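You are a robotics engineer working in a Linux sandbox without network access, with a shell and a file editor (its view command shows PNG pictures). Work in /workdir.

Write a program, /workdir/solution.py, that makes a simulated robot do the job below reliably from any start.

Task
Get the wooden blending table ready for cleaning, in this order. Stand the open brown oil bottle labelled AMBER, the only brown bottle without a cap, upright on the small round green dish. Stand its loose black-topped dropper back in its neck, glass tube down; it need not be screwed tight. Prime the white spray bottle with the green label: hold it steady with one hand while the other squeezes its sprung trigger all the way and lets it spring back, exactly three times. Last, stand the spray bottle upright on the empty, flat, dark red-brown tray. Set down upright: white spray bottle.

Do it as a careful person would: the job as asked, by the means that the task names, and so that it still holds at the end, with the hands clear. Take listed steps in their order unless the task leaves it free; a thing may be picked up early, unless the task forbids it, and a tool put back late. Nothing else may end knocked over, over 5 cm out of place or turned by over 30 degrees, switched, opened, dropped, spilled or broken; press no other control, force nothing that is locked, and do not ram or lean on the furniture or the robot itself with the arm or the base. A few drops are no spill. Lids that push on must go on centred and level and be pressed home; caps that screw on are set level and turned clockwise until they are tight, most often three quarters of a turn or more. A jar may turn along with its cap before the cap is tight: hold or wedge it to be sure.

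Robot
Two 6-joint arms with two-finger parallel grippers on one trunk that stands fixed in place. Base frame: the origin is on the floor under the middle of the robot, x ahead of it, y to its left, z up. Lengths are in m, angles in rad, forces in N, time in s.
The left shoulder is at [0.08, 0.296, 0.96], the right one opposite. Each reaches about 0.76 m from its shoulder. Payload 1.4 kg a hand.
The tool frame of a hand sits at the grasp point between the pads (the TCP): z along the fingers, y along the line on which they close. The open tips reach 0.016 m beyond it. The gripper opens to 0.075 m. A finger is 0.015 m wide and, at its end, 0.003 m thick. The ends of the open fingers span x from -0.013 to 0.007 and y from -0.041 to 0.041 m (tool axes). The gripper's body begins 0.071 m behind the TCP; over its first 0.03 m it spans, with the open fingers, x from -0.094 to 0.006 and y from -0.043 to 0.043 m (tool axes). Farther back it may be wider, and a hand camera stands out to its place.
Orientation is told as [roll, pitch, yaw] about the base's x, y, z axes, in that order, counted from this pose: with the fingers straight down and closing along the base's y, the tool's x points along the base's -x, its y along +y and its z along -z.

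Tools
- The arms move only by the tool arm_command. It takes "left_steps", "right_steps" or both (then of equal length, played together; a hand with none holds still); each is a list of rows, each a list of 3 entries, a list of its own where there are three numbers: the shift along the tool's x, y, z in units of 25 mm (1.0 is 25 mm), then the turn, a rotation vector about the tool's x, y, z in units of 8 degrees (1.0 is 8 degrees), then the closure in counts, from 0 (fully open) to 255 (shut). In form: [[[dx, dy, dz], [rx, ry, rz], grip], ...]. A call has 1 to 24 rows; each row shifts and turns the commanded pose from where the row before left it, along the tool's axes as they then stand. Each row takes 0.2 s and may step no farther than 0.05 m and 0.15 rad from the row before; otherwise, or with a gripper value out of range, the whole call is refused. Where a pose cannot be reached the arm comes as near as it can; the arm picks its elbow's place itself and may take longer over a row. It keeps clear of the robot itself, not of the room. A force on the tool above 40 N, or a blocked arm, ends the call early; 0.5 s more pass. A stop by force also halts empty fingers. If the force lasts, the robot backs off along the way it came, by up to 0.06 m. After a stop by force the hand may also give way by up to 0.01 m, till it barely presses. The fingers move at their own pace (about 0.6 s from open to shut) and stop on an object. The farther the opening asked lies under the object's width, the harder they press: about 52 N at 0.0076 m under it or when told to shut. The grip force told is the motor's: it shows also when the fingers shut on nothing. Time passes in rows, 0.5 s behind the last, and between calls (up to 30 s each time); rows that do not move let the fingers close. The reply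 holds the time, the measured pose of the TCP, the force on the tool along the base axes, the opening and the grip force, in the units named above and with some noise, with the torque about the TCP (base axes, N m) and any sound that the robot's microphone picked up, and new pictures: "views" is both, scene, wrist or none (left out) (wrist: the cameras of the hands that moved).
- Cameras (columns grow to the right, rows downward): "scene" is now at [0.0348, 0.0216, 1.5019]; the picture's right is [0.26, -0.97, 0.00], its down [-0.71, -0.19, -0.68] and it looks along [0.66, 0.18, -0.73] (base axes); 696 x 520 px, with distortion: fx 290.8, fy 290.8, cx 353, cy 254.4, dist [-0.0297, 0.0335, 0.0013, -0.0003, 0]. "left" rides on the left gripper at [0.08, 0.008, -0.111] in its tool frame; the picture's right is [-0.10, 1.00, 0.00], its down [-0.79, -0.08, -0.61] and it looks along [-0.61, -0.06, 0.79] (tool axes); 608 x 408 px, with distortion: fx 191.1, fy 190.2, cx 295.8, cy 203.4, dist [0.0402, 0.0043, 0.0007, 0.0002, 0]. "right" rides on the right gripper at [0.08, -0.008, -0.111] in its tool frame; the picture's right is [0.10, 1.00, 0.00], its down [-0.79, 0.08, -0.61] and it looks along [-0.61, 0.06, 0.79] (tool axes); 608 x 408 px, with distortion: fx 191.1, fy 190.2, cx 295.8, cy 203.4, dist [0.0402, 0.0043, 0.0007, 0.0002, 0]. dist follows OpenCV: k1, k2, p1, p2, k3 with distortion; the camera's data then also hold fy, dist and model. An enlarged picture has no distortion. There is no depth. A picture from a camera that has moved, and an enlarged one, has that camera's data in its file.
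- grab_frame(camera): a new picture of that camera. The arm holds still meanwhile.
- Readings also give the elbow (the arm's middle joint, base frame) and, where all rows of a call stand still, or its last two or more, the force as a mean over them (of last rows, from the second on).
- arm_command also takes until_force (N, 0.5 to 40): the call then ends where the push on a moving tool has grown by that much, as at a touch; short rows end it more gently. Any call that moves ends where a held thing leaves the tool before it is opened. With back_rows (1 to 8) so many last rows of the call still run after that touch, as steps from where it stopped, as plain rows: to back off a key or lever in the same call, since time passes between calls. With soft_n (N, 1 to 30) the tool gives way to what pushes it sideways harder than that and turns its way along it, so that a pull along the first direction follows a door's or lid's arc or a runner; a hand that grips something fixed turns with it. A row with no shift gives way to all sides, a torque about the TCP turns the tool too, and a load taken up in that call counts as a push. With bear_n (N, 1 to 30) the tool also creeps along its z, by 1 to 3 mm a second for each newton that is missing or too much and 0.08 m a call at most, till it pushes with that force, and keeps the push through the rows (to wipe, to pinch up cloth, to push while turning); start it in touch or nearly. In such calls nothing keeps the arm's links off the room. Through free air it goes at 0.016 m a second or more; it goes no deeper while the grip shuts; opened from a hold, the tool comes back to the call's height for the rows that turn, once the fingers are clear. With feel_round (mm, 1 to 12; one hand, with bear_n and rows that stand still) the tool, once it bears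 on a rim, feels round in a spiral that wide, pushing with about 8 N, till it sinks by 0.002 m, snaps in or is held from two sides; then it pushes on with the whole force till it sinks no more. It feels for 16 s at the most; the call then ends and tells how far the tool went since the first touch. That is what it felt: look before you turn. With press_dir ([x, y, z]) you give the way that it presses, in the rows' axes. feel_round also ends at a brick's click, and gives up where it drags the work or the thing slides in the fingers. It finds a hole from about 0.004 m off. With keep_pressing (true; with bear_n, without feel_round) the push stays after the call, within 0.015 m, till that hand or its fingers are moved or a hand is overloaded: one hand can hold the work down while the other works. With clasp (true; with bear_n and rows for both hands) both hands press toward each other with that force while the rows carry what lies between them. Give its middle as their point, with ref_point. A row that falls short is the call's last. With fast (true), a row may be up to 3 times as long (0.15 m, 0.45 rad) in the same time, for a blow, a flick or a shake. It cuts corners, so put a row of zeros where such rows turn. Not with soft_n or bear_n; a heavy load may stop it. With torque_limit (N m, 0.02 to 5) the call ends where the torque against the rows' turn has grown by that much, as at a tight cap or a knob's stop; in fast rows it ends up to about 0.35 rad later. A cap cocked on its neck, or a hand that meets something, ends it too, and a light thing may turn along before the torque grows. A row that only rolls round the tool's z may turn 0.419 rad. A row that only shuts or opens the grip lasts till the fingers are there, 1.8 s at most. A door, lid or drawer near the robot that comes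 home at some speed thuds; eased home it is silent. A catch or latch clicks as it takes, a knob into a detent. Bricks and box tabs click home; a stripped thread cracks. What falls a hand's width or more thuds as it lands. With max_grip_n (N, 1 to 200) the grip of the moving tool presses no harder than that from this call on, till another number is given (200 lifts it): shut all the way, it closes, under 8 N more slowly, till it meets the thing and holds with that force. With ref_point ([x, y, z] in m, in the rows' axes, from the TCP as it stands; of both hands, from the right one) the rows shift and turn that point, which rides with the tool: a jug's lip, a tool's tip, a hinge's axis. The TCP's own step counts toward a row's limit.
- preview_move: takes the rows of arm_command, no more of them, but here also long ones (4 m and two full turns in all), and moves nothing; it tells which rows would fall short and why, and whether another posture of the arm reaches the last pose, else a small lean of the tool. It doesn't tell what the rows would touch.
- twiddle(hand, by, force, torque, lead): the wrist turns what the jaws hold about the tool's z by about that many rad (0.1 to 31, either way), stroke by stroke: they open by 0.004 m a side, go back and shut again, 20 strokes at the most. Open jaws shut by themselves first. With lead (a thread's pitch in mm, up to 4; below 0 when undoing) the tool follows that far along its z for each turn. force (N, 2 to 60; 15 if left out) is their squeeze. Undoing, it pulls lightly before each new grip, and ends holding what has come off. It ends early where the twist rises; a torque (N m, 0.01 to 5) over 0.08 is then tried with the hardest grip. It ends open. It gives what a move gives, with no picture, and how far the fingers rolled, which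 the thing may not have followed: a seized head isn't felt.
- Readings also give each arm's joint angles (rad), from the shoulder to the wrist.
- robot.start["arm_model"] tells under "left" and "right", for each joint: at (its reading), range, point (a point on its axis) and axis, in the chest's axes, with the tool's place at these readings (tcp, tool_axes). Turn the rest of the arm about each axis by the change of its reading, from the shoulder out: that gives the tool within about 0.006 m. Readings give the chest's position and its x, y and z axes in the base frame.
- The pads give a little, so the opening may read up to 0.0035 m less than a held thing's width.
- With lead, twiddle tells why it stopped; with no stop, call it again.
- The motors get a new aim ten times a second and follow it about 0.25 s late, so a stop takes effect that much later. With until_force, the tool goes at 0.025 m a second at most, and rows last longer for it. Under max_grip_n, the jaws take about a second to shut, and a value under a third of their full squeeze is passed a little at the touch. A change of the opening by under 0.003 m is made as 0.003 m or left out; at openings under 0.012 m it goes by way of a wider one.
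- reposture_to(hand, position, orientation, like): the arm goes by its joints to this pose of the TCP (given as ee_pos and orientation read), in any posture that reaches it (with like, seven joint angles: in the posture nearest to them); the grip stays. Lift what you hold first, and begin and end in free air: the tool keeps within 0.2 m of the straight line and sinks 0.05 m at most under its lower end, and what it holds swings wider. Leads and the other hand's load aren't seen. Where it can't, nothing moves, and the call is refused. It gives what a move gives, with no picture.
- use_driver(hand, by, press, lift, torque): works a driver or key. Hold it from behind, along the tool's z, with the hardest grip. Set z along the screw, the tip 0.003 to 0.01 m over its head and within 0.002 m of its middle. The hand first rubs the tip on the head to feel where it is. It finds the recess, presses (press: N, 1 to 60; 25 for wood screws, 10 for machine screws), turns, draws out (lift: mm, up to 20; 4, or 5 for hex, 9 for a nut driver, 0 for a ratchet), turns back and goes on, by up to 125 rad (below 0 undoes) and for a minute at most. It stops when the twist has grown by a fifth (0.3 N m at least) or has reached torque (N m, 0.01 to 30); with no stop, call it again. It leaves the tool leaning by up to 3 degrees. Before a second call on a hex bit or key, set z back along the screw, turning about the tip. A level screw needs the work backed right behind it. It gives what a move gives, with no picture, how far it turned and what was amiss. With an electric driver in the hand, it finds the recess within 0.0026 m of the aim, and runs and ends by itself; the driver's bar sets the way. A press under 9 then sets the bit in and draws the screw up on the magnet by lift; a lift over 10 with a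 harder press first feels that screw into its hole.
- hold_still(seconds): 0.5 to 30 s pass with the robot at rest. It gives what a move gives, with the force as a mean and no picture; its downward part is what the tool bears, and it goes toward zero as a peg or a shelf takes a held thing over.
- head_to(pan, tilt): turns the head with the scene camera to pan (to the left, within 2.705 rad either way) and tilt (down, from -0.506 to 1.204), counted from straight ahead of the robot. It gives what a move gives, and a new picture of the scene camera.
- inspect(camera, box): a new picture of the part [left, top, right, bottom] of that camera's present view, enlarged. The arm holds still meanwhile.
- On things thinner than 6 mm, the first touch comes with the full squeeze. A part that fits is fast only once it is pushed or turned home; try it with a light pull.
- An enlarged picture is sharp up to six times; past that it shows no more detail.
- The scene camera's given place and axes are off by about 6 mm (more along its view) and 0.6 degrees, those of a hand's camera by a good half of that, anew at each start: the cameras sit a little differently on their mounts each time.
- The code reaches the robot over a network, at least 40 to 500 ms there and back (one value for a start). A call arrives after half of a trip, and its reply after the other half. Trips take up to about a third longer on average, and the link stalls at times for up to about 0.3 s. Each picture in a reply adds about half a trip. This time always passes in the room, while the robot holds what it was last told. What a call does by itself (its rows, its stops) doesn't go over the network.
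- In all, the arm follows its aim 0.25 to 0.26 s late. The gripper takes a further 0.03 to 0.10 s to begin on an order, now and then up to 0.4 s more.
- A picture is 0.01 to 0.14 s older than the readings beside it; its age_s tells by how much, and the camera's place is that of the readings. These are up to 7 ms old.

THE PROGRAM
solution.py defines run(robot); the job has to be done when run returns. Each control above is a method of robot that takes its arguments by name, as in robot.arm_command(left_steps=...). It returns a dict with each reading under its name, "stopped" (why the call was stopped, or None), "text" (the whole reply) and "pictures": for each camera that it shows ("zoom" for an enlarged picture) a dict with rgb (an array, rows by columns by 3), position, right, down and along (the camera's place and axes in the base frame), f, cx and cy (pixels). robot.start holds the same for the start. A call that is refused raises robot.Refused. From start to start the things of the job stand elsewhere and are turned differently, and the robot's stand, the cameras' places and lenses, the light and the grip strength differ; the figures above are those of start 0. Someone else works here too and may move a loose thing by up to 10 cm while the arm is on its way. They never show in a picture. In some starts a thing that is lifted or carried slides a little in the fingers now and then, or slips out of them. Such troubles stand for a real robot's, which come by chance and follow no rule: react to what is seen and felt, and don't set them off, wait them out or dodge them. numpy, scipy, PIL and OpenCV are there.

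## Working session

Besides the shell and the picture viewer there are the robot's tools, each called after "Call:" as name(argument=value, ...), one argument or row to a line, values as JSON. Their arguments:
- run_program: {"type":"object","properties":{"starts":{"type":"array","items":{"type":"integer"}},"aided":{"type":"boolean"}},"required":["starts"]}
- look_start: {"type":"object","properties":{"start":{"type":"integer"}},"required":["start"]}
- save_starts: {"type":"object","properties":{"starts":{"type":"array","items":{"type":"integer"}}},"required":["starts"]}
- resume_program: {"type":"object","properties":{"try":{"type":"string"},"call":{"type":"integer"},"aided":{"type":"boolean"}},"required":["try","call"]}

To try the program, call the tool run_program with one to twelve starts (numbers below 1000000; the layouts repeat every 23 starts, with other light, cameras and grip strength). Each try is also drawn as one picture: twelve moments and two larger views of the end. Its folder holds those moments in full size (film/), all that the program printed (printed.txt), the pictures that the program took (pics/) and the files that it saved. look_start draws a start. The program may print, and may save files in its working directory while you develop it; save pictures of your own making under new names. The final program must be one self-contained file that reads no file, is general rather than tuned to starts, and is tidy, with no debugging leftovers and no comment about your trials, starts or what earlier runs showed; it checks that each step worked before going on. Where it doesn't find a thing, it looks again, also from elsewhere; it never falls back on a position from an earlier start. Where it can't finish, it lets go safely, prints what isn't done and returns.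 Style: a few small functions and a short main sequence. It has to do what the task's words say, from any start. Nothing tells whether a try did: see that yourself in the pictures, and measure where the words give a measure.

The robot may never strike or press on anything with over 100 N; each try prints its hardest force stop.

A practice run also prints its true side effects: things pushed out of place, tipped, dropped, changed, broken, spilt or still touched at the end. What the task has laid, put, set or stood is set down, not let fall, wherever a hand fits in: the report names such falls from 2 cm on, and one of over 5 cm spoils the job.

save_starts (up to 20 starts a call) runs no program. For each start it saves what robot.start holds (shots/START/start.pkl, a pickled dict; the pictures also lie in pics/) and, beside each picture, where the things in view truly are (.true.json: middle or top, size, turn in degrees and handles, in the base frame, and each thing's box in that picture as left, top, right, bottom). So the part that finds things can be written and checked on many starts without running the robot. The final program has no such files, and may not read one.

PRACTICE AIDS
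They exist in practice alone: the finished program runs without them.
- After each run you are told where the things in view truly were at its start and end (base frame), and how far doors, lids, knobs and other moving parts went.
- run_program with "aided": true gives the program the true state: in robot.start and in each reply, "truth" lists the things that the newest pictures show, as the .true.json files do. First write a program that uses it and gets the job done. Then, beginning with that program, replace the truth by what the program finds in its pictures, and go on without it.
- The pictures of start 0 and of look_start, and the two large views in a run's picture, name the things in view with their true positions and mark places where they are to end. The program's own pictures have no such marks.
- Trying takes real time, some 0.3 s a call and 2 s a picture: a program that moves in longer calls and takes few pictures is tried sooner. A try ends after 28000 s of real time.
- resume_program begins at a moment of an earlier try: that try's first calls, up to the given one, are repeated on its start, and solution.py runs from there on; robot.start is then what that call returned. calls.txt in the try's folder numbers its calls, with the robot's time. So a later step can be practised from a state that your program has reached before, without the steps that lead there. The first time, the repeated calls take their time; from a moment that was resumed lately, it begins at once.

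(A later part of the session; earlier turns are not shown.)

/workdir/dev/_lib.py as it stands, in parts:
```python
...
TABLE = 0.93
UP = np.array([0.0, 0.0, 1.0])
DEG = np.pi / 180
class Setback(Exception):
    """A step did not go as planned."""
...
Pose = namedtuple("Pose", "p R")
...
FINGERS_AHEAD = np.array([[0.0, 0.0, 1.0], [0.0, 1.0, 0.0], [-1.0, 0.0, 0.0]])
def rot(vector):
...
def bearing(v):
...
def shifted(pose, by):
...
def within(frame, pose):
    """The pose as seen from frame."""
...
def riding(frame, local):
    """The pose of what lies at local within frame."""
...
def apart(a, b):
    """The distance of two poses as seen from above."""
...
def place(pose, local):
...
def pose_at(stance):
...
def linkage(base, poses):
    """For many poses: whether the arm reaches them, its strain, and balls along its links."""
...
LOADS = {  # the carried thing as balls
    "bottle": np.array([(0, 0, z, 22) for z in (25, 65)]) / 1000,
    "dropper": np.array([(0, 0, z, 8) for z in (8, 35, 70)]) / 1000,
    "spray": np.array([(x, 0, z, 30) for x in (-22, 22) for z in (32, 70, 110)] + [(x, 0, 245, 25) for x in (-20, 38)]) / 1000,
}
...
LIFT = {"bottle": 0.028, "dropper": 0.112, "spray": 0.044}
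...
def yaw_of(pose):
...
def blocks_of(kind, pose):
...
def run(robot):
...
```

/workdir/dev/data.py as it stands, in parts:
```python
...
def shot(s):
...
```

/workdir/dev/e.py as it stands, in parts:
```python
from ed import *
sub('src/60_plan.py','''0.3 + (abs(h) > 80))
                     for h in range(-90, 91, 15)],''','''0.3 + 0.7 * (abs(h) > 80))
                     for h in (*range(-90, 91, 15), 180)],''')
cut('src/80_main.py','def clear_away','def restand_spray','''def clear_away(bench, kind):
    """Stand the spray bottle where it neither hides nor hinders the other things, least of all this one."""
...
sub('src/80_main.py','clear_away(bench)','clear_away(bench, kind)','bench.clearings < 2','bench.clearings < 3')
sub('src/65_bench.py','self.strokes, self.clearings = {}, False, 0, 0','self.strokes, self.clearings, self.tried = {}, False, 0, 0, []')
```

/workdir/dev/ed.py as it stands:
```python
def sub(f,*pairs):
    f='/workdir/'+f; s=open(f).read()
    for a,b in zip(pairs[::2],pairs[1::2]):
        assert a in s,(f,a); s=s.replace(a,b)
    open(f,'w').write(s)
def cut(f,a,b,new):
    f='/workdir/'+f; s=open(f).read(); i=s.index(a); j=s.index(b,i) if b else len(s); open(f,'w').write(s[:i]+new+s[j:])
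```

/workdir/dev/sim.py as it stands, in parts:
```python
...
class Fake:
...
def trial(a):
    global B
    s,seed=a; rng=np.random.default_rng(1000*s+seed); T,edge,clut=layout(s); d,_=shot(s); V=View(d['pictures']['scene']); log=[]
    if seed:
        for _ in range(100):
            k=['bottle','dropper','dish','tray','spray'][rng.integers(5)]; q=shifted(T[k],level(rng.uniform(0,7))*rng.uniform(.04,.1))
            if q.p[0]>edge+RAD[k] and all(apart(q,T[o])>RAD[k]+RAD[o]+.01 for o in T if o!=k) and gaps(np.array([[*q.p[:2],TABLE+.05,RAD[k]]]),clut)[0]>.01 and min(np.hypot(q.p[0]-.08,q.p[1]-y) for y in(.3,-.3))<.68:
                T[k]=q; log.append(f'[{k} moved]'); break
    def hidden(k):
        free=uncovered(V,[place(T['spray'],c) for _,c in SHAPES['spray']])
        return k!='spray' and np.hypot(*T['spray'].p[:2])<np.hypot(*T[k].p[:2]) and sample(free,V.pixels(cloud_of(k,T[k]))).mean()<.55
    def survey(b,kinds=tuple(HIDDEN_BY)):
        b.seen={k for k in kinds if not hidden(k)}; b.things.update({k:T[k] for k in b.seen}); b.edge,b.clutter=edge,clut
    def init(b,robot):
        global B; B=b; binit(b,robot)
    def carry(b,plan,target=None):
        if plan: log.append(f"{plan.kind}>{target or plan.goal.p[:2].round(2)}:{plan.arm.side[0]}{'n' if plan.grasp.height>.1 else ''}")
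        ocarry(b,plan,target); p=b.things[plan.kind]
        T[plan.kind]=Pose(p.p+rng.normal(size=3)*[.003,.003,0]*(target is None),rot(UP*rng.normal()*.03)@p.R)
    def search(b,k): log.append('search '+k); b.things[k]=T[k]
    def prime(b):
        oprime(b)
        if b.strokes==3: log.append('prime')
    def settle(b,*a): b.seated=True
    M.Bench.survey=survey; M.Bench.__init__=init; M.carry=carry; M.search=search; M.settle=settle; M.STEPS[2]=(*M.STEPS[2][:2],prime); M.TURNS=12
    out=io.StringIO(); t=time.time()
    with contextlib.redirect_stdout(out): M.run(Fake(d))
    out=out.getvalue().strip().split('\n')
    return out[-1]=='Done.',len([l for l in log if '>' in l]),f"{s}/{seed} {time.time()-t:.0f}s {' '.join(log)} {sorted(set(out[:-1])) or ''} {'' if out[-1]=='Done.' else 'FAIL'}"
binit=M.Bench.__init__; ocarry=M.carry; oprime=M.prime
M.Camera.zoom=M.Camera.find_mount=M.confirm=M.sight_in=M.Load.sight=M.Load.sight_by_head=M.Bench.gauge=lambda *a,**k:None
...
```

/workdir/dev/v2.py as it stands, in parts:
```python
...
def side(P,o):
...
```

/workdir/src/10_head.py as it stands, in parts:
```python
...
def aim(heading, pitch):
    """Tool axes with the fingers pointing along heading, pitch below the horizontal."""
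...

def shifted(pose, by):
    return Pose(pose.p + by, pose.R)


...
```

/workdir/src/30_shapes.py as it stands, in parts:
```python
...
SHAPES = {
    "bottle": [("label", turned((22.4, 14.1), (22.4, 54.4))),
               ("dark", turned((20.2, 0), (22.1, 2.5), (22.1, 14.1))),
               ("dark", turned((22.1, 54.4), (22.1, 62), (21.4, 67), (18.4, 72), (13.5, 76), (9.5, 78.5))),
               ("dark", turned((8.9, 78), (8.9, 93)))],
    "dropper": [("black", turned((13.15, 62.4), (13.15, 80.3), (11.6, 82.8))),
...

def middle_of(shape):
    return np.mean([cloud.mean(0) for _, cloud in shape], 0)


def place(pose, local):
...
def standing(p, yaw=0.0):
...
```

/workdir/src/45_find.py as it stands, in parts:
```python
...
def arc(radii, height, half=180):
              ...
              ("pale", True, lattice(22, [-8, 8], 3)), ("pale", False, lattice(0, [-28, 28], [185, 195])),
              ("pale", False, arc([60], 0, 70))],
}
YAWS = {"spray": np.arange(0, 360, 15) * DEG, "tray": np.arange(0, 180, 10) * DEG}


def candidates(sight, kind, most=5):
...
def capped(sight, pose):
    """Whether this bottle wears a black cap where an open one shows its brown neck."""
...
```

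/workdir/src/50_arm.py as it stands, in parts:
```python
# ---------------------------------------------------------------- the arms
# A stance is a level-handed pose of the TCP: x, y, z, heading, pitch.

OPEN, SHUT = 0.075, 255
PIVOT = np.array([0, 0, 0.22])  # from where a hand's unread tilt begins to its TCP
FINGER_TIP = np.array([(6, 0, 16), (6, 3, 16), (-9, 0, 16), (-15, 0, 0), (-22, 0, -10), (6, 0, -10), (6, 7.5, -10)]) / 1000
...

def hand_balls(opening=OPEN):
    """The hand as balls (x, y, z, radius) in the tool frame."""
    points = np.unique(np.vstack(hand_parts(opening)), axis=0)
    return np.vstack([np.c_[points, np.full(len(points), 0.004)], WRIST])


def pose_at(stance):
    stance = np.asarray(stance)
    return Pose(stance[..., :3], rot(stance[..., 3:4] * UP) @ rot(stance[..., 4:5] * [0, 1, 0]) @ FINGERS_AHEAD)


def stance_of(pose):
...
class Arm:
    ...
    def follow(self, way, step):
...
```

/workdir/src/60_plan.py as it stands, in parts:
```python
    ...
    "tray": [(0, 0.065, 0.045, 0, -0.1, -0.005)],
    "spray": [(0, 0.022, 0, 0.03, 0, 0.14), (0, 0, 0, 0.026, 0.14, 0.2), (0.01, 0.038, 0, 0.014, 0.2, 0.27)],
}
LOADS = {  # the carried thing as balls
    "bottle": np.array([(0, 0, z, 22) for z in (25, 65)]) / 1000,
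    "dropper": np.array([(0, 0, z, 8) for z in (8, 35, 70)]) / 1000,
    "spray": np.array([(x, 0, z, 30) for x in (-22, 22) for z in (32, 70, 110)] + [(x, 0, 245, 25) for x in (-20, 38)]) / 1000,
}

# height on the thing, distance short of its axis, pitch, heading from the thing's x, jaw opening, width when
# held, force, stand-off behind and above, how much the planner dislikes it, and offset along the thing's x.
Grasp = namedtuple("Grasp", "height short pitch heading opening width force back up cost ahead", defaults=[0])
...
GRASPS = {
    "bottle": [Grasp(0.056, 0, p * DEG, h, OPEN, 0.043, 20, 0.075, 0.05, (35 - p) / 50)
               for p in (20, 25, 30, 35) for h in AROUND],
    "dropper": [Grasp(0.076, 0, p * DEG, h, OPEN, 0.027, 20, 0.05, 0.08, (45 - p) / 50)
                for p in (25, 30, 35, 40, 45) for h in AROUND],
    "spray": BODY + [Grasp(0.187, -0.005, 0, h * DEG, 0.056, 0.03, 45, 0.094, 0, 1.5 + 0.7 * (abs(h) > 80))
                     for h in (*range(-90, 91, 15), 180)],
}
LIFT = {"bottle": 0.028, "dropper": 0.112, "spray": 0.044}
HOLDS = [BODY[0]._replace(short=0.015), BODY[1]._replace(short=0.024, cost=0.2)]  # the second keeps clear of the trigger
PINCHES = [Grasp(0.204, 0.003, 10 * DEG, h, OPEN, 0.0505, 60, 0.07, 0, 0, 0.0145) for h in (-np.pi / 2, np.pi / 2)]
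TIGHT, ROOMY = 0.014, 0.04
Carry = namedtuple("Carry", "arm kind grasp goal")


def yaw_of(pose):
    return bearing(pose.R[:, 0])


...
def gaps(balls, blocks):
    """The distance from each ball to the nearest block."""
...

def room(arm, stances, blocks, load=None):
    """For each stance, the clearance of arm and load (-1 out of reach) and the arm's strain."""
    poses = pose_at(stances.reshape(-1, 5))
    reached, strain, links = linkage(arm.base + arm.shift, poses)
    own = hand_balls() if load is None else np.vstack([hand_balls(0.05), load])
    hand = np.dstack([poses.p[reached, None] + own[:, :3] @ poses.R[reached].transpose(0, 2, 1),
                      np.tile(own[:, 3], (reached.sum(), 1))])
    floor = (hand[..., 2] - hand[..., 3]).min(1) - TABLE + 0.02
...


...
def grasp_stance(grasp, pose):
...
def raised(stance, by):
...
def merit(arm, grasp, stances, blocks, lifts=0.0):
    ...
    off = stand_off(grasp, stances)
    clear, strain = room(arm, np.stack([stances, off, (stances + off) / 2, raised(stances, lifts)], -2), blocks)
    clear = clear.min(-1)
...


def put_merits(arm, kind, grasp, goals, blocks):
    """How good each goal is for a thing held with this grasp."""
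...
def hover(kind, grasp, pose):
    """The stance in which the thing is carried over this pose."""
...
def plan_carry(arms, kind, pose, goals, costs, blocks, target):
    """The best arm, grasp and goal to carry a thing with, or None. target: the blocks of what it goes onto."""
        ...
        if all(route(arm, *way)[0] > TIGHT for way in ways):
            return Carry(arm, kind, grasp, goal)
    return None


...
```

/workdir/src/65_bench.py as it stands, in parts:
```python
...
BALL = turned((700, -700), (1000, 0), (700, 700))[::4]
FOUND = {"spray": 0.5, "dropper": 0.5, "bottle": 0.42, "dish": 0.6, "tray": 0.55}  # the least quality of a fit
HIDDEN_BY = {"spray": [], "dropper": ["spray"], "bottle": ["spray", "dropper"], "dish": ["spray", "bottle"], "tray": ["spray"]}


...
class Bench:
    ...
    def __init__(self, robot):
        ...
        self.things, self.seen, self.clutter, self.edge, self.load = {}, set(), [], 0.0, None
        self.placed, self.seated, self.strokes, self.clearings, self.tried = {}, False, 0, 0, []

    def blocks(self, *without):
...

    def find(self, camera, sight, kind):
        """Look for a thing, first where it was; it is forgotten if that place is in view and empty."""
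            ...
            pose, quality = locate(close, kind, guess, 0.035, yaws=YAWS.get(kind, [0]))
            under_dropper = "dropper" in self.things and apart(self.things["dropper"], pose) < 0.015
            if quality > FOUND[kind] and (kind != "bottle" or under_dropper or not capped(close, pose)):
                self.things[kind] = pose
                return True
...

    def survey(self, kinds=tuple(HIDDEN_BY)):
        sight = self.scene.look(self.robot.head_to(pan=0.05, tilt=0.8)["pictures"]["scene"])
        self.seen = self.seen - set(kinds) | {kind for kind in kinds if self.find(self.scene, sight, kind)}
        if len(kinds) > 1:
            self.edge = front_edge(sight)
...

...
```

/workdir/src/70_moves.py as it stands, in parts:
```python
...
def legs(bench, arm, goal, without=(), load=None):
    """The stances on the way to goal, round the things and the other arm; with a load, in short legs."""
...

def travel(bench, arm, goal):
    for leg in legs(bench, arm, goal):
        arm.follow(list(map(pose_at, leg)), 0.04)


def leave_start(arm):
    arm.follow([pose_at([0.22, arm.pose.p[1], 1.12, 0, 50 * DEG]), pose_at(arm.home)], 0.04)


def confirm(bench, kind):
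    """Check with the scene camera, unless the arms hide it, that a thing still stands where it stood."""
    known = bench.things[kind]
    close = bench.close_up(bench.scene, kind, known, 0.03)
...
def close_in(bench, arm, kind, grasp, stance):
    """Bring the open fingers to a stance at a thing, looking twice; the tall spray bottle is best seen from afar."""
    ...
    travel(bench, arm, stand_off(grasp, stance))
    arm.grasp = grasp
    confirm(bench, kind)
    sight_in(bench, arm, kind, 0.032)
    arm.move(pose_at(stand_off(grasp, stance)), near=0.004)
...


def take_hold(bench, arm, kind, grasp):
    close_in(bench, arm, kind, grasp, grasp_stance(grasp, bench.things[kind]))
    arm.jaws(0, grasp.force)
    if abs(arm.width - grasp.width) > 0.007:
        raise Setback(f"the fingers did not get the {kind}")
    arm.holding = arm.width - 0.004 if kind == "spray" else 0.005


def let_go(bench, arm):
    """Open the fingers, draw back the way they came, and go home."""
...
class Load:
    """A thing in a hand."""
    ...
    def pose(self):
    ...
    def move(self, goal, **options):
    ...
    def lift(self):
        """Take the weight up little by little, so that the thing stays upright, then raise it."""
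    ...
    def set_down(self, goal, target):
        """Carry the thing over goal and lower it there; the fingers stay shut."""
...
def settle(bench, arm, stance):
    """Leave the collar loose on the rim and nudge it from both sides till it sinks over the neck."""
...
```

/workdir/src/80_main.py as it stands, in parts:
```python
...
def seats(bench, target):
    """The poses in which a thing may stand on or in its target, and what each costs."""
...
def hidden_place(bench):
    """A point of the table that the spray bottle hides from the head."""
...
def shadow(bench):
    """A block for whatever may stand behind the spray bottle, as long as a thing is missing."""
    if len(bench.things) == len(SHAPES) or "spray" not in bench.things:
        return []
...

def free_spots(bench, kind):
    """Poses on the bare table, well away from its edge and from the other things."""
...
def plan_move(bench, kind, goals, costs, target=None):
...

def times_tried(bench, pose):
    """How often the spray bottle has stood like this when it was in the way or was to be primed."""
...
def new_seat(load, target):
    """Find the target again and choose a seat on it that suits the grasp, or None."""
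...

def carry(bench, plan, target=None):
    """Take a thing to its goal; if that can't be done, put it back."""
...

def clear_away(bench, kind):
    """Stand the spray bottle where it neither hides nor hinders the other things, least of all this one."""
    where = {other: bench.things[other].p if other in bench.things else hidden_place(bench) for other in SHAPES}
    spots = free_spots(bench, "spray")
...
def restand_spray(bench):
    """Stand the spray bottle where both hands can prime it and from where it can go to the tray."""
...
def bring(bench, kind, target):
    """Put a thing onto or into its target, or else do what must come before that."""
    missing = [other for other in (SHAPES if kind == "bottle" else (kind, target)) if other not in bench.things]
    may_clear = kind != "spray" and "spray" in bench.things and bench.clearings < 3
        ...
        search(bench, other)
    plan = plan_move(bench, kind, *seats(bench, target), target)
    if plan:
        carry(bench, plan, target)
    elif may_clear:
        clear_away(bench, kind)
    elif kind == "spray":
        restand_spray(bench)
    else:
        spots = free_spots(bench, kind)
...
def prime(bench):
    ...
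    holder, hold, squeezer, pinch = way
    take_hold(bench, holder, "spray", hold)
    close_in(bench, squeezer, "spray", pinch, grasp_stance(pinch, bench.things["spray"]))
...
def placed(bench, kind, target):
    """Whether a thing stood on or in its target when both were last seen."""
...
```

View /workdir/runs/027_start43/film.png

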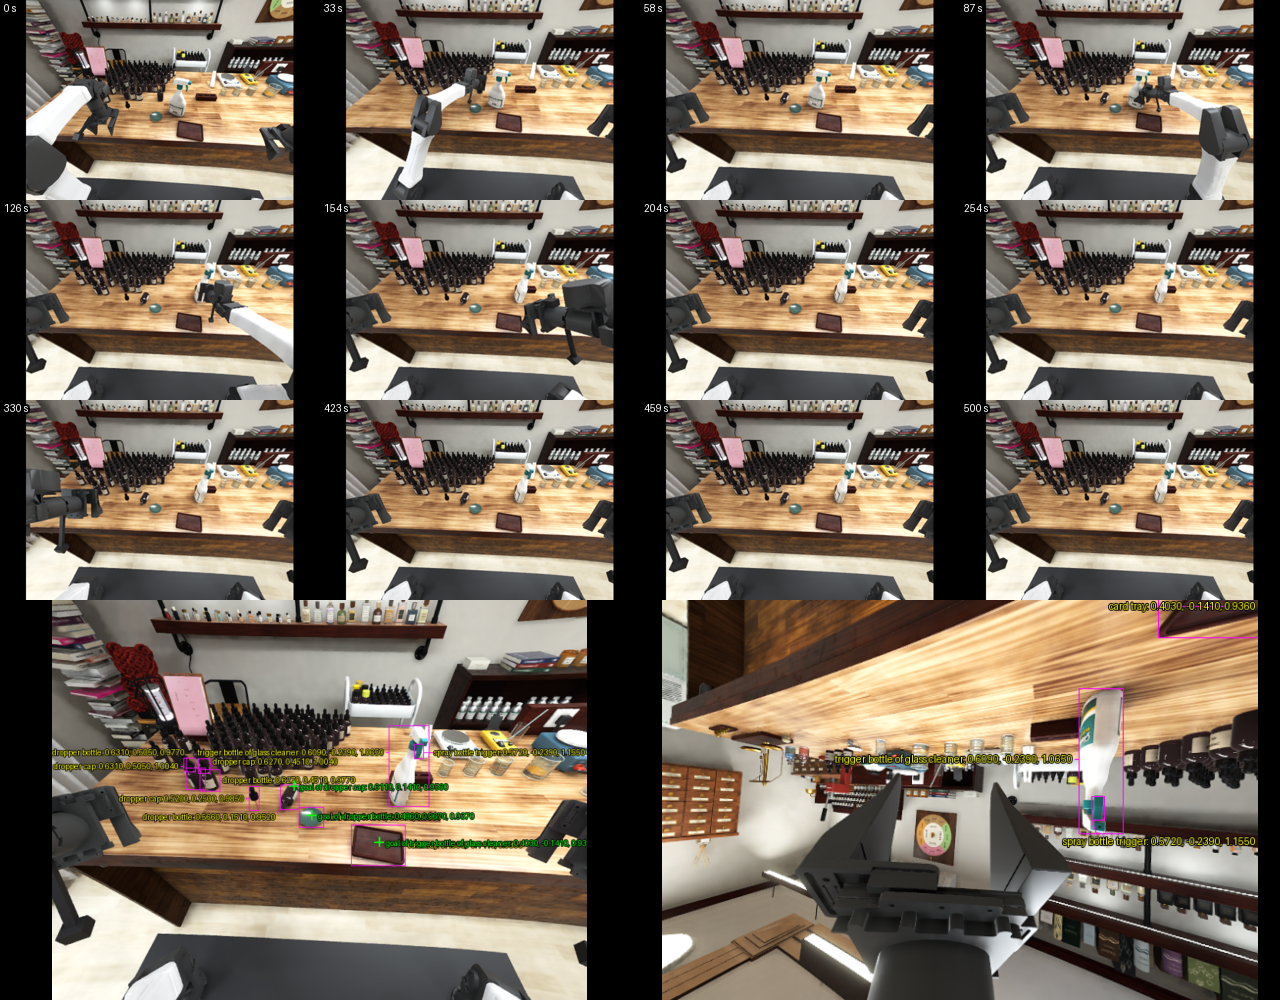

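```bash
cd /workdir/dev
cat > g6.py <<'E'
from data import *
class A: base=np.array([.06,.3,.96]); shift=np.zeros(3)
for p,up,back in ((20,.05,-.0),(20,.04,-.012)):
  print(p,up)
  for r in (.30,.33,.36,.38,.40,.42,.44,.46,.48):
    hs=np.arange(-180,180,10)
    st=np.array([[.06+r,.3,TABLE+.027,h*DEG,(90+p)*DEG] for h in hs])
    off=st+np.c_[-back*np.cos(st[:,3]),-back*np.sin(st[:,3]),0*hs+up,0*hs,0*hs]
    a=linkage(A.base,pose_at(st))[0]; b=linkage(A.base,pose_at(off))[0]
    print(r,''.join('#' if x and y else '+' if x else '.' for x,y in zip(a,b)),hs[a&b])
print('drag')
for r in (.38,.45,.5,.55,.6,.65,.7):
    hs=np.arange(0,120,10); ok=np.zeros(len(hs),bool); best={}
    for q in (35,45,55,65,75):
        st=np.array([[.06+r,.3,TABLE+.027,h*DEG,q*DEG] for h in hs])
        off=st+np.c_[-.04*np.cos(st[:,3]),-.04*np.sin(st[:,3]),0*hs+.055,0*hs,0*hs]
        k=linkage(A.base,pose_at(st))[0]&linkage(A.base,pose_at(off))[0]; best[q]=int(hs[k].max()) if k.any() else None
    print(r,best)
import pickle
d,_=shot(0); print([j['range'] for j in d['arm_model']['left']['joints']] if 'joints' in d['arm_model']['left'] else d['arm_model']['left'].keys())
E
python g6.py
```

```text
20 0.05
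0.3 ......###+++.............+++###..... [-120 -110 -100  100  110  120]
0.33 ......###++...............++###..... [-120 -110 -100  100  110  120]
0.36 ......###++...............++###..... [-120 -110 -100  100  110  120]
0.38 ......##++.................++##..... [-120 -110  110  120]
0.4 ......##++.................++##..... [-120 -110  110  120]
0.42 ......##+...................+##..... [-120 -110  110  120]
0.44 ......#++...................++#..... [-120  120]
0.46 ......#+.....................+#..... [-120  120]
0.48 ......++.....................++..... []
20 0.04
0.3 ......###+++.............+++###..... [-120 -110 -100  100  110  120]
0.33 ......###++...............++###..... [-120 -110 -100  100  110  120]
0.36 ......###++...............++###..... [-120 -110 -100  100  110  120]
0.38 ......###+.................+###..... [-120 -110 -100  100  110  120]
0.4 ......##++.................++##..... [-120 -110  110  120]
0.42 ......##+...................+##..... [-120 -110  110  120]
0.44 ......##+...................+##..... [-120 -110  110  120]
0.46 ......#+.....................+#..... [-120  120]
0.48 ......#+.....................+#..... [-120  120]
drag
0.38 {35: 60, 45: 70, 55: 70, 65: 60, 75: 60}
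0.45 {35: 60, 45: 60, 55: 60, 65: 50, 75: 30}
0.5 {35: 60, 45: 60, 55: 50, 65: 40, 75: None}
0.55 {35: 50, 45: 50, 55: 30, 65: None, 75: None}
0.6 {35: 40, 45: 30, 55: None, 65: None, 75: None}
0.65 {35: 20, 45: None, 55: None, 65: None, 75: None}
0.7 {35: None, 45: None, 55: None, 65: None, 75: None}
dict_keys(['at', 'range', 'point', 'axis', 'slides', 'tcp', 'tool_axes'])
```

```bash
cd /workdir/dev; cat > g6.py <<'E'
from data import *
d,_=shot(0); print(np.array(d['arm_model']['left']['range']).round(2).tolist(), np.array(d['arm_model']['left']['at']).round(2))
base=np.array([.06,.3,.96])
hs=np.arange(0,140,10)
for z in (.975,1.0,1.02):
  print('z',z,'  r=.36 / .40 / .44   (cols heading 0..130)')
  for q in range(120,10,-10):
    print(f'{q:4d}','   '.join(''.join('#' if k else '.' for k in linkage(base,pose_at(np.array([[.06+r,.3,z,h*DEG,q*DEG] for h in hs])))[0]) for r in (.36,.4,.44)))
E
python g6.py
```

```text
[[-2.58, 3.02], [-1.54, 2.06], [0.0, 0.0], [0.03, 3.05], [-1.54, 1.54], [0.03, 3.11], [-2.06, 2.06]] [0.19 0.13 0.   2.07 0.93 1.56 0.19]
z 0.975   r=.36 / .40 / .44   (cols heading 0..130)
 120 .........####.   ..........###.   ..........###.
 110 .........####.   ..........###.   ...........##.
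 100 ........#####.   ..........###.   ...........##.
  90 ....########..   ..........##..   ..............
  80 ###########...   #########.....   ##............
  70 ##########....   #########.....   ########......
  60 #########.....   #########.....   ########......
  50 #########.....   #########.....   ########......
  40 #########.....   #########.....   ########......
  30 ########......   ########......   ########......
  20 ######........   #######.......   #######.......
z 1.0   r=.36 / .40 / .44   (cols heading 0..130)
 120 ..........###.   ...........##.   ...........##.
 110 ..........###.   ...........##.   ...........##.
 100 ..........###.   ...........##.   ..............
  90 ..............   ..............   ..............
  80 ########......   ####..........   ..............
  70 ########......   ########......   ######........
  60 #########.....   ########......   #######.......
  50 ########......   ########......   ########......
  40 ########......   ########......   ########......
  30 ########......   ########......   ########......
  20 ######........   #######.......   #######.......
z 1.02   r=.36 / .40 / .44   (cols heading 0..130)
 120 ...........##.   ...........##.   ............#.
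 110 ...........##.   ............#.   ............#.
 100 ............#.   ..............   ..............
  90 ..............   ..............   ..............
  80 ####..........   ..............   ..............
  70 #######.......   ######........   #####.........
  60 ########......   #######.......   #######.......
  50 ########......   ########......   #######.......
  40 ########......   ########......   ########......
  30 ########......   ########......   ########......
  20 ######........   #######.......   #######.......
```

```bash
cd /workdir; cp -r src dev/src_027; cat > /tmp/e2.py <<'E'
import sys; sys.path.insert(0,'/workdir/dev')
from ed import *
sub('src/30_shapes.py','''}


def middle_of''','''}
THINGS = ("spray", "dropper", "bottle", "dish", "tray")
FALLEN = {"bottle": "fallen bottle", "dropper": "fallen dropper"}
# On its side a thing has its top toward x, and its origin under the place where it is taken.
SHAPES["fallen bottle"] = [(colour, cloud[:, ::-1] + [-0.056, 0, 0.0224]) for colour, cloud in SHAPES["bottle"]]
SHAPES["fallen dropper"] = [(colour, cloud[:, ::-1] + [-0.074, 0, 0.0131]) for colour, cloud in SHAPES["dropper"]]


def middle_of''')
sub('src/45_find.py','''              ("pale", False, arc([60], 0, 70))],
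}
YAWS = {"spray": np.arange(0, 360, 15) * DEG, "tray": np.arange(0, 180, 10) * DEG}''','''              ("pale", False, arc([60], 0, 70))],
    "fallen bottle": [("label", True, arc([4, 14], 24)), ("dark", True, arc([12, 24], 24)), ("dark", False, arc([65, 80], 10))],
    "fallen dropper": [("black", True, arc([2, 8], 13)), ("dark", False, arc([30, 45], 5))],
}
YAWS = dict.fromkeys(["spray", *FALLEN.values()], np.arange(0, 360, 15) * DEG) | {"tray": np.arange(0, 180, 10) * DEG}''')
sub('src/50_arm.py','''# A stance is a level-handed pose of the TCP: x, y, z, heading, pitch.
''','''# A stance is a pose of the TCP: x, y, z, heading, pitch. The jaws are level unless the pitch is steep.
''','''OPEN, SHUT = 0.075, 255
''','''OPEN, SHUT, STEEP = 0.075, 255, 90 * DEG
''','''    return Pose(stance[..., :3], rot(stance[..., 3:4] * UP) @ rot(stance[..., 4:5] * [0, 1, 0]) @ FINGERS_AHEAD)''',
'''    heading, pitch = stance[..., 3:4], stance[..., 4:5]
    slant = -15 * DEG * np.sign(np.sin(heading)) * (pitch > STEEP)  # away from the robot, which spares the wrist
    return Pose(stance[..., :3], rot(heading * UP) @ rot(slant * [1, 0, 0]) @ rot(pitch * [0, 1, 0]) @ FINGERS_AHEAD)''')
sub('src/60_plan.py','''0.014, 0.2, 0.27)],
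''','''0.014, 0.2, 0.27)],
    "fallen bottle": [(-0.01, 0.026, 0, 0.022, 0, 0.045)],
    "fallen dropper": [(-0.02, 0.045, 0, 0.012, 0, 0.026)],
''','''for x in (-20, 38)]) / 1000,
''','''for x in (-20, 38)]) / 1000,
    "fallen bottle": np.array([(x, 0, 22, 22) for x in (-36, 14)]) / 1000,
    "fallen dropper": np.array([(x, 0, 13, 11) for x in (-65, -30, 0, 25)]) / 1000,
''','''                     for h in (*range(-90, 91, 15), 180)],
}
LIFT = {"bottle": 0.028, "dropper": 0.112, "spray": 0.044}
''','''                     for h in (*range(-90, 91, 15), 180)],
    "fallen bottle": [Grasp(0.025, 0, p * DEG, h, OPEN, 0.043, 20, 0.04, 0.06, (65 - p) / 50)
                      for p in (35, 45, 55, 65) for h in (0, np.pi)],
    "fallen dropper": [Grasp(0.02, 0, p * DEG, h, 0.06, 0.027, 20, 0.04, 0.06, (65 - p) / 50)
                       for p in (38, 45, 55, 65) for h in (0, np.pi)],
}
RIGHTING = {  # a grasp on the fallen thing, and the same once the thing is upright
    "bottle": (Grasp(0.028, 0.002, 110 * DEG, 0, 0.068, 0.043, 20, -0.012, 0.05, 0), GRASPS["bottle"][0]._replace(short=0.006)),
    "dropper": (Grasp(0.0225, 0.002, 115 * DEG, 0, 0.046, 0.027, 20, -0.012, 0.05, 0), GRASPS["dropper"][0]._replace(short=0.009)),
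}
LIFT = {"bottle": 0.028, "dropper": 0.112, "spray": 0.044, "fallen bottle": 0.028, "fallen dropper": 0.028}
''','"arm kind grasp goal"','"arm kind grasp source goal"',
'def room(arm, stances, blocks, load=None):','def room(arm, stances, blocks, load=None, opening=OPEN):',
'own = hand_balls() if load is None','own = hand_balls(opening) if load is None',
'raised(stances, lifts)], -2), blocks)','raised(stances, lifts)], -2), blocks, None, grasp.opening)',
'Carry(arm, kind, grasp, goal)','Carry(arm, kind, grasp, pose, goal)')
sub('src/50_arm.py','def hand_balls(opening=OPEN)','def hand_balls(opening)')
sub('src/65_bench.py','''FOUND = {"spray": 0.5, "dropper": 0.5, "bottle": 0.42, "dish": 0.6, "tray": 0.55}  # the least quality of a fit
HIDDEN_BY = {"spray": [], "dropper": ["spray"], "bottle": ["spray", "dropper"], "dish": ["spray", "bottle"], "tray": ["spray"]}
''','''FOUND = dict.fromkeys(SHAPES, 0.5) | {"bottle": 0.42, "dish": 0.6, "tray": 0.55}  # the least quality of a fit
HIDDEN_BY = dict.fromkeys(SHAPES, ["spray"]) | {"spray": [], "bottle": ["spray", "dropper"], "dish": ["spray", "bottle"]}
''','''        self.placed, self.seated, self.strokes, self.clearings, self.tried = {}, False, 0, 0, []
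''','''        self.handled, self.placed, self.seated, self.strokes, self.clearings, self.tried = set(), {}, False, 0, 0, []

    def knows(self, kind):
        return kind in self.things or FALLEN.get(kind) in self.things
''','''            under_dropper = "dropper" in self.things and apart(self.things["dropper"], pose) < 0.015
            if quality > FOUND[kind] and (kind != "bottle" or under_dropper or not capped(close, pose)):
''','''            if quality > FOUND[kind] and not self.lookalike(close, kind, pose):
''','''    def find(self''','''    def lookalike(self, sight, kind, pose):
        """Whether what fits here is one of the capped bottles."""
        if kind == "bottle":
            return capped(sight, pose) and not ("dropper" in self.things and apart(self.things["dropper"], pose) < 0.015)
        return kind in FALLEN.values() and gaps(np.r_[pose.p + 0.02 * UP, 0], self.clutter) < 0

    def find(self''','''    def survey(self, kinds=tuple(HIDDEN_BY)):''','''    def survey(self, kinds=THINGS):''',
'''        self.seen = self.seen - set(kinds) | {kind for kind in kinds if self.find(self.scene, sight, kind)}
''','''        self.seen -= {*kinds, *map(FALLEN.get, kinds)}
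        for kind in kinds:
            if self.find(self.scene, sight, kind):
                self.seen.add(kind)
                self.things.pop(FALLEN.get(kind), None)
            elif kind in self.handled & set(FALLEN) and self.find(self.scene, sight, FALLEN[kind]):
                self.seen.add(FALLEN[kind])
                self.things.pop(kind, None)
                self.placed[kind] = False
''')
sub('src/70_moves.py','''def travel(bench, arm, goal):
    for leg in legs(bench, arm, goal):
        arm.follow(list(map(pose_at, leg)), 0.04)
''','''def travel(bench, arm, goal):
    """Go to a stance; the wrist rolls into and out of steep ones on the spot."""
    def above(stance):
        return np.r_[stance[:2], TABLE + 0.14, bearing(stance[:3] - arm.base), 45 * DEG]

    if stance_of(arm.pose)[4] > STEEP:
        arm.move(pose_at(above(stance_of(arm.pose))), step=0.03)
    for leg in legs(bench, arm, above(goal) if goal[4] > STEEP else goal):
        arm.follow(list(map(pose_at, leg)), 0.04)
    if goal[4] > STEEP:
        arm.move(pose_at(goal), step=0.03)
''','''    arm.grasp = grasp
    confirm''','''    arm.grasp = grasp
    bench.handled.add(kind)
    confirm''','''def take_hold(bench, arm, kind, grasp):
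    close_in(bench, arm, kind, grasp, grasp_stance(grasp, bench.things[kind]))
''','''def take_hold(bench, arm, kind, grasp, pose):
    """Grasp a thing; the closing jaws square it to this pose."""
    close_in(bench, arm, kind, grasp, grasp_stance(grasp, pose))
''','''    arm.holding = arm.width - 0.004 if kind == "spray" else 0.005
''','''    arm.holding, bench.things[kind] = arm.width - 0.004 if kind == "spray" else 0.005, pose
''')
sub('src/80_main.py','len(bench.things) == len(SHAPES)','len(bench.things) == len(THINGS)','hidden_place(bench) for other in SHAPES','hidden_place(bench) for other in THINGS',
'''(SHAPES if kind == "bottle" else (kind, target)) if other not in bench.things]''','''(THINGS if kind == "bottle" else (kind, target)) if not bench.knows(other)]''',
'take_hold(bench, holder, "spray", hold)','take_hold(bench, holder, "spray", hold, bench.things["spray"])',
'''    plan = plan_move(bench, kind, *seats(bench, target), target)
    if plan:
        carry(bench, plan, target)
    elif may_clear:
        clear_away(bench, kind)
    elif kind == "spray":
        restand_spray(bench)
''','''    plan = plan_move(bench, kind, *seats(bench, target), target) if kind in bench.things else plan_righting(bench, kind, target)
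    if plan and plan.grasp.pitch > STEEP:
        stand_up(bench, plan, kind, target)
    elif plan:
        carry(bench, plan, target if plan.kind == kind else None)
    elif may_clear:
        clear_away(bench, kind)
    elif kind == "spray":
        restand_spray(bench)
    elif kind not in bench.things:
        raise Setback(f"the fallen {kind} is out of reach")
''','''def times_tried''','''def plan_righting(bench, kind, target):
    """How to take a fallen thing so that it can be turned upright, or else to lay it where that can be done; or None."""
    fallen, (steep, upright) = FALLEN[kind], RIGHTING[kind]
    blocks, (foot, axes) = bench.blocks(fallen), bench.things[fallen]
    onward = [put_merits(arm, kind, upright, seats(bench, target)[0], bench.blocks(fallen, target)).max() for arm in bench.arms]
    onward = np.clip(onward, -1 if kind == "bottle" else None, 0)[:, None]  # the bottle can be stood down on the way

    def merits_of(poses):
        ends = [standing(pose.p, bearing(pose.p - arm.base)) for arm in bench.arms for pose in poses]
        return ends, onward + [np.minimum(put_merits(arm, fallen, steep, poses, blocks), put_merits(arm, kind, upright, part, blocks))
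                               for arm, part in zip(bench.arms, (ends[:len(poses)], ends[len(poses):]))]

    lies = [Pose(foot, axes @ rot(UP * turn * DEG)) for turn in (0, 10, -10, 20, -20)]
    for lie in lies[:3]:
        ends, merits = merits_of([lie])
        if merits.max() > -np.inf:
            return Carry(bench.arms[merits.argmax()], fallen, steep, lie, ends[merits.argmax()])
    spots = free_spots(bench, fallen)
    costs = -2 * merits_of(spots)[1].max(0) if spots else []
    return next(filter(None, (plan_carry(bench.arms, fallen, lie, spots, costs, blocks, []) for lie in lies)), None)


def times_tried''')
cut('src/80_main.py','def carry(bench','def clear_away','''def deliver(load, goal, target):
    """Take a load to goal, or to a seat on target that is chosen anew; if that can't be done, put it back."""
    patience = 9 if load.kind == "dropper" else 4
    for attempt in range(patience + 3):
        try:
            load.lift()
            if target and (attempt or not goal):
                goal = new_seat(load, target)
            if not goal or attempt >= patience:
                goal, target = load.source, None
            load.set_down(goal, target)
            break
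        except Setback as trouble:
            if not load.arm.holding:
                raise
            print(trouble)
    if target == "bottle":
        settle(load.bench, load.arm, grasp_stance(load.grasp, goal))
    let_go(load.bench, load.arm)


def carry(bench, plan, target=None):
    if not plan:
        raise Setback("there is no way to reach and carry the thing")
    take_hold(bench, *plan[:4])
    deliver(Load(bench, *plan[:3]), plan.goal, target)


def stand_up(bench, plan, kind, target):
    """Take a fallen thing from above, turn it upright in the air and carry it on to its target."""
    arm, grasp = plan.arm, RIGHTING[kind][1]
    take_hold(bench, *plan[:4])
    del bench.things[plan.kind]
    arm.move(shifted(arm.pose, 0.05 * UP))
    arm.move(pose_at(hover(kind, grasp, plan.goal)), step=0.02)
    arm.grasp, bench.things[kind] = grasp, riding(arm.pose, within(pose_at(grasp_stance(grasp, plan.goal)), plan.goal))
    load = Load(bench, arm, kind, grasp)
    load.source = plan.goal
    deliver(load, None, target)


''')
E
python /tmp/e2.py; grep -n "def aim\|aim(" src/*; sed -n 1,200p dev/res.py
```

```text
src/10_head.py:45:def aim(heading, pitch):


# resume support: take the finished steps from the truth
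_binit = Bench.__init__
def _b(self, robot):
    _binit(self, robot)
    robot.grab_frame(camera='scene')
    d = np.array(TRUTH['dish'][0]['centre']); b = true_of('bottle', d); c = true_of('dropper', d)
    if np.linalg.norm((b['centre'] - d)[:2]) < .02:
        self.things['bottle'] = Pose(np.array(b['centre']) - .0465 * UP, np.eye(3))
        if np.linalg.norm((c['centre'] - d)[:2]) < .02:
            self.things['dropper'] = shifted(self.things['bottle'], .02 * UP); self.seated = c['tilt'] < 4
Bench.__init__ = _b
def leave_start(arm): pass
```

```bash
cd /workdir/dev; python - <<'E'
from ed import *
cut('src/10_head.py','def aim(','def shifted','')
sub('dev/sim.py','''    if seed:
''','''    FK=os.environ.get('FALL')
    if FK:
        src=T.pop(FK)
        for _ in range(1000):
            u=rng.random(); q=standing(src.p*u+(1-u)*T['dish'].p+rng.normal(size=3)*.05,rng.uniform(0,6.28))
            balls=np.c_[place(q,LOADS[FALLEN[FK]][:,:3]),LOADS[FALLEN[FK]][:,3]]
            if q.p[0]>edge+.05 and gaps(balls,clut+[b for k in T for b in blocks_of(k,shifted(T[k],.03*UP*(k in('dish','tray'))))]).min()>.003: break
        T[FALLEN[FK]]=q; log.append(f'[{q.p[:2].round(2)} {yaw_of(q)/DEG:.0f}]')
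        if FK=='dropper': T['bottle']=shifted(T['dish'],.004*UP)
    elif seed:
''','kinds=tuple(HIDDEN_BY)):\n        b.seen={k for k in kinds if not hidden(k)}','kinds=THINGS):\n        b.seen={k for k in T if k.split()[-1] in kinds and not hidden(k)}',
'''    def search(b,k): log.append('search '+k); b.things[k]=T[k]
''','''    def search(b,k): log.append('search '+k); k=k if k in T else FALLEN[k]; b.things[k]=T[k]
    def stand_up(b,plan,kind,target):
        log.append(f'UP:{plan.arm.side[0]}'); ostand(b,plan,kind,target); del T[plan.kind]; T[kind]=b.things[kind]
        if FK: raise StopIteration
    M.stand_up=stand_up
''','''    with contextlib.redirect_stdout(out): M.run(Fake(d))
''','''    with contextlib.redirect_stdout(out):
        try: M.run(Fake(d))
        except StopIteration: print('Done.')
''','ocarry=M.carry;','ocarry=M.carry; ostand=M.stand_up;','M.TURNS=12','M.TURNS=6 if FK else 12')
E
(time FALL=bottle python sim.py 'range(23)' '[0,1]' v) 2>&1 | tail -52 | cut -c1-200
```

```text
0/0 13s [[0.63 0.25] -67] spray>[ 0.46 -0.21]:r fallen bottle>[0.46 0.06]:l UP:r  
0/1 10s [[0.64 0.25] 112] spray>[ 0.46 -0.21]:r fallen bottle>[0.46 0.06]:l UP:l  
1/0 5s [[0.62 0.31] 6] fallen bottle>[ 0.47 -0.03]:l UP:r  
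1/1 8s [[0.58 0.23] 27] spray>[ 0.47 -0.21]:l fallen bottle>[0.47 0.06]:l UP:r  
2/0 5s [[0.57 0.11] -127] spray>[ 0.46 -0.24]:l UP:l  
2/1 8s [[0.44 0.21] 155] fallen bottle>[0.46 0.21]:l UP:l  
3/0 3s [[0.52 0.28] 100] spray>[ 0.46 -0.18]:ln UP:l  
3/1 8s [[0.5  0.29] 24] spray>[ 0.46 -0.18]:ln fallen bottle>[0.41 0.24]:l UP:l  
4/0 8s [[0.55 0.27] 159] fallen bottle>[ 0.46 -0.18]:l UP:r  
4/1 12s [[0.58 0.29] 165] fallen bottle>[ 0.49 -0.15]:l UP:r  
5/0 20s [[0.45 0.32] 64] spray>[ 0.48 -0.09]:l spray>[ 0.45 -0.24]:l fallen bottle>[0.45 0.03]:l UP:r  
5/1 10s [[0.65 0.33] -60] spray>[ 0.48 -0.09]:l spray>[ 0.45 -0.24]:l spray>[0.48 0.03]:l ['the fallen bottle is out of reach'] FAIL
6/0 7s [[0.68 0.19] 112] spray>[ 0.46 -0.15]:r spray>[0.6 0. ]:r spray>[ 0.52 -0.12]:r ['the fallen bottle is out of reach'] FAIL
6/1 11s [[0.6  0.06] -123] spray>[ 0.46 -0.15]:r spray>[ 0.46 -0.06]:r spray>[ 0.52 -0.03]:r ['the fallen bottle is out of reach'] FAIL
7/0 31s [[0.6 0.3] -155] spray>[ 0.45 -0.09]:r fallen bottle>[0.45 0.09]:l UP:l  
7/1 8s [[0.67 0.31] 67] spray>[ 0.45 -0.09]:r spray>[0.6  0.09]:r spray>[ 0.45 -0.03]:r ['the fallen bottle is out of reach'] FAIL
8/0 14s [[ 0.62 -0.01] -48] spray>[0.46 0.24]:ln fallen bottle>[ 0.46 -0.15]:l UP:r  
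8/1 14s [[ 0.52 -0.03] -12] spray>[0.46 0.24]:ln fallen bottle>[ 0.46 -0.15]:l UP:r  
9/0 6s [[0.48 0.28] 174] fallen bottle>[0.42 0.24]:l UP:l  
9/1 6s [[0.52 0.21] 114] spray>[ 0.42 -0.21]:r UP:l  
10/0 7s [[0.58 0.12] 61] spray>[ 0.46 -0.24]:r spray>[ 0.52 -0.03]:r spray>[ 0.52 -0.24]:r ['the fallen bottle is out of reach'] FAIL
10/1 6s [[0.53 0.16] -169] fallen bottle>[0.52 0.18]:l UP:l  
11/0 12s [[0.61 0.25] 14] spray>[ 0.57 -0.12]:ln spray>[ 0.45 -0.06]:ln spray>[0.45 0.  ]:l ['the fallen bottle is out of reach'] FAIL
11/1 8s [[0.57 0.16] 95] spray>[ 0.57 -0.12]:ln spray>[ 0.45 -0.06]:rn spray>[0.45 0.  ]:l ['the fallen bottle is out of reach'] FAIL
12/0 12s [[0.58 0.09] 115] spray>[0.45 0.24]:rn spray>[ 0.6  -0.09]:rn spray>[ 0.54 -0.09]:rn ['the fallen bottle is out of reach'] FAIL
12/1 10s [[0.49 0.09] -52] spray>[0.6  0.06]:rn fallen bottle>[ 0.45 -0.09]:l UP:r  
13/0 12s [[0.61 0.3 ] 147] spray>[ 0.36 -0.12]:r fallen bottle>[0.45 0.18]:l UP:l  
13/1 9s [[0.63 0.26] 159] spray>[ 0.36 -0.12]:r fallen bottle>[0.45 0.18]:l UP:l  
14/0 6s [[0.53 0.27] -86] spray>[ 0.6  -0.21]:rn spray>[ 0.51 -0.03]:rn spray>[ 0.6  -0.24]:rn ['the fallen bottle is out of reach'] FAIL
14/1 10s [[0.59 0.22] 56] spray>[ 0.6  -0.21]:rn fallen bottle>[ 0.45 -0.03]:l UP:r  
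15/0 4s [[0.54 0.17] 169] fallen bottle>[0.47 0.24]:l UP:l  
15/1 9s [[0.61 0.12] -138] spray>[ 0.47 -0.09]:r fallen bottle>[0.53 0.18]:l UP:l  
16/0 14s [[0.54 0.14] -70] spray>[ 0.62 -0.24]:rn spray>[ 0.62 -0.03]:rn spray>[ 0.62 -0.18]:rn ['the fallen bottle is out of reach'] FAIL
16/1 10s [[0.62 0.02] 34] spray>[ 0.62 -0.24]:rn fallen bottle>[0.47 0.15]:r UP:l  
17/0 13s [[ 0.53 -0.  ] -69] spray>[0.47 0.24]:rn spray>[ 0.62 -0.24]:rn spray>[0.47 0.18]:rn ['the fallen bottle is out of reach'] FAIL
17/1 9s [[ 0.59 -0.11] -29] spray>[0.47 0.24]:rn fallen bottle>[ 0.47 -0.03]:r UP:l  
18/0 5s [[0.53 0.23] -117] spray>[ 0.4  -0.24]:r UP:l  
18/1 14s [[0.55 0.29] -116] spray>[ 0.4  -0.24]:r spray>[0.61 0.03]:ln spray>[ 0.46 -0.24]:rn ['the fallen bottle is out of reach'] FAIL
19/0 10s [[0.66 0.07] -94] spray>[ 0.46 -0.12]:l spray>[ 0.52 -0.03]:l spray>[ 0.46 -0.06]:l ['the fallen bottle is out of reach'] FAIL
19/1 14s [[0.7  0.18] 79] spray>[ 0.46 -0.12]:l spray>[ 0.52 -0.03]:l spray>[ 0.46 -0.06]:l ['the fallen bottle is out of reach'] FAIL
20/0 10s [[0.57 0.08] -114] spray>[ 0.59 -0.24]:r fallen bottle>[0.47 0.15]:r UP:l  
20/1 3s [[0.58 0.12] -134] UP:l  
21/0 16s [[0.66 0.17] -79] spray>[ 0.44 -0.12]:ln spray>[0.58 0.09]:l spray>[ 0.41 -0.18]:l ['the fallen bottle is out of reach'] FAIL
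21/1 7s [[0.43 0.16] 34] fallen bottle>[0.41 0.  ]:l UP:r  
22/0 10s [[0.62 0.06] -120] spray>[ 0.62 -0.24]:rn spray>[ 0.47 -0.15]:r spray>[ 0.62 -0.06]:r ['the fallen bottle is out of reach'] FAIL
22/1 12s [[0.51 0.18] -96] spray>[ 0.62 -0.24]:rn spray>[0.62 0.  ]:r spray>[ 0.58 -0.18]:r ['the fallen bottle is out of reach'] FAIL
ok 29 of 46 mean carries 2.0869565217391304 neck 0.6304347826086957

real	3m55.976s
user	7m15.983s
sys	0m7.049s
```

```bash
cd /workdir/dev; cat > g6.py <<'E'
from data import *
base=np.array([.06,.3,.96])
hs=np.arange(0,170,10)
def P(st,sl):
    return Pose(st[:,:3], rot(st[:,3:4]*UP)@rot([-sl*DEG,0,0])@rot(st[:,4:5]*[0,1,0])@FINGERS_AHEAD)
for q in (110,90,70,50):
  print('pitch',q,'slant 15 / 25 / 35   (cols heading 0..160)')
  for r in (.38,.42,.46,.5,.54,.58,.62,.66):
    st=np.array([[.06+r,.3,TABLE+.028,h*DEG,q*DEG] for h in hs]); off=st+[-.015,0,.045,0,0]
    print(r,'   '.join(''.join('#' if a and b else '+' if a else '.' for a,b in zip(linkage(base,P(st,sl))[0],linkage(base,P(off,sl))[0])) for sl in (15,25,35)),sep='\t')
E
python g6.py
```

```text
pitch 110 slant 15 / 25 / 35   (cols heading 0..160)
0.38	......+######....   .....+#######....   ....+########....
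0.42	.......+#####....   ......#######....   .....########....
0.46	........#####....   ......+######....   .....+#######....
0.5	.........####....   .......+#####....   ......#######....
0.54	..........+##....   .........####....   .......+#####....
0.58	.................   ..........###....   .........####....
0.62	.................   .................   ..........###....
0.66	.................   .................   ............+....
pitch 90 slant 15 / 25 / 35   (cols heading 0..160)
0.38	.++#########.....   .+##########.....   .+##########.....
0.42	..++########.....   ..+#########.....   ..##########.....
0.46	....++######.....   ...+########.....   ..+#########.....
0.5	.......+####.....   .....#######.....   ....########.....
0.54	..........++.....   .......#####.....   .....#######.....
0.58	.................   ..........+#.....   .......#####.....
0.62	.................   .................   .........+##.....
0.66	.................   .................   .................
pitch 70 slant 15 / 25 / 35   (cols heading 0..160)
0.38	###########......   ###########......   ###########......
0.42	###########......   ###########......   ###########......
0.46	###########......   ###########......   ###########......
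0.5	+#########+......   +##########......   ###########......
0.54	....+++++........   ..+########......   ..#########......
0.58	.................   .....++#++.......   ...+#######......
0.62	.................   .................   ......####.......
0.66	.................   .................   .................
pitch 50 slant 15 / 25 / 35   (cols heading 0..160)
0.38	##########.......   ##########.......   ##########.......
0.42	##########.......   ##########.......   ##########.......
0.46	##########.......   ##########.......   ##########.......
0.5	#########+.......   ##########.......   ##########.......
0.54	########+........   ##########.......   ##########.......
0.58	#######..........   #########........   ##########.......
0.62	.................   .+#####..........   .########........
0.66	.................   .................   ...+###..........
```

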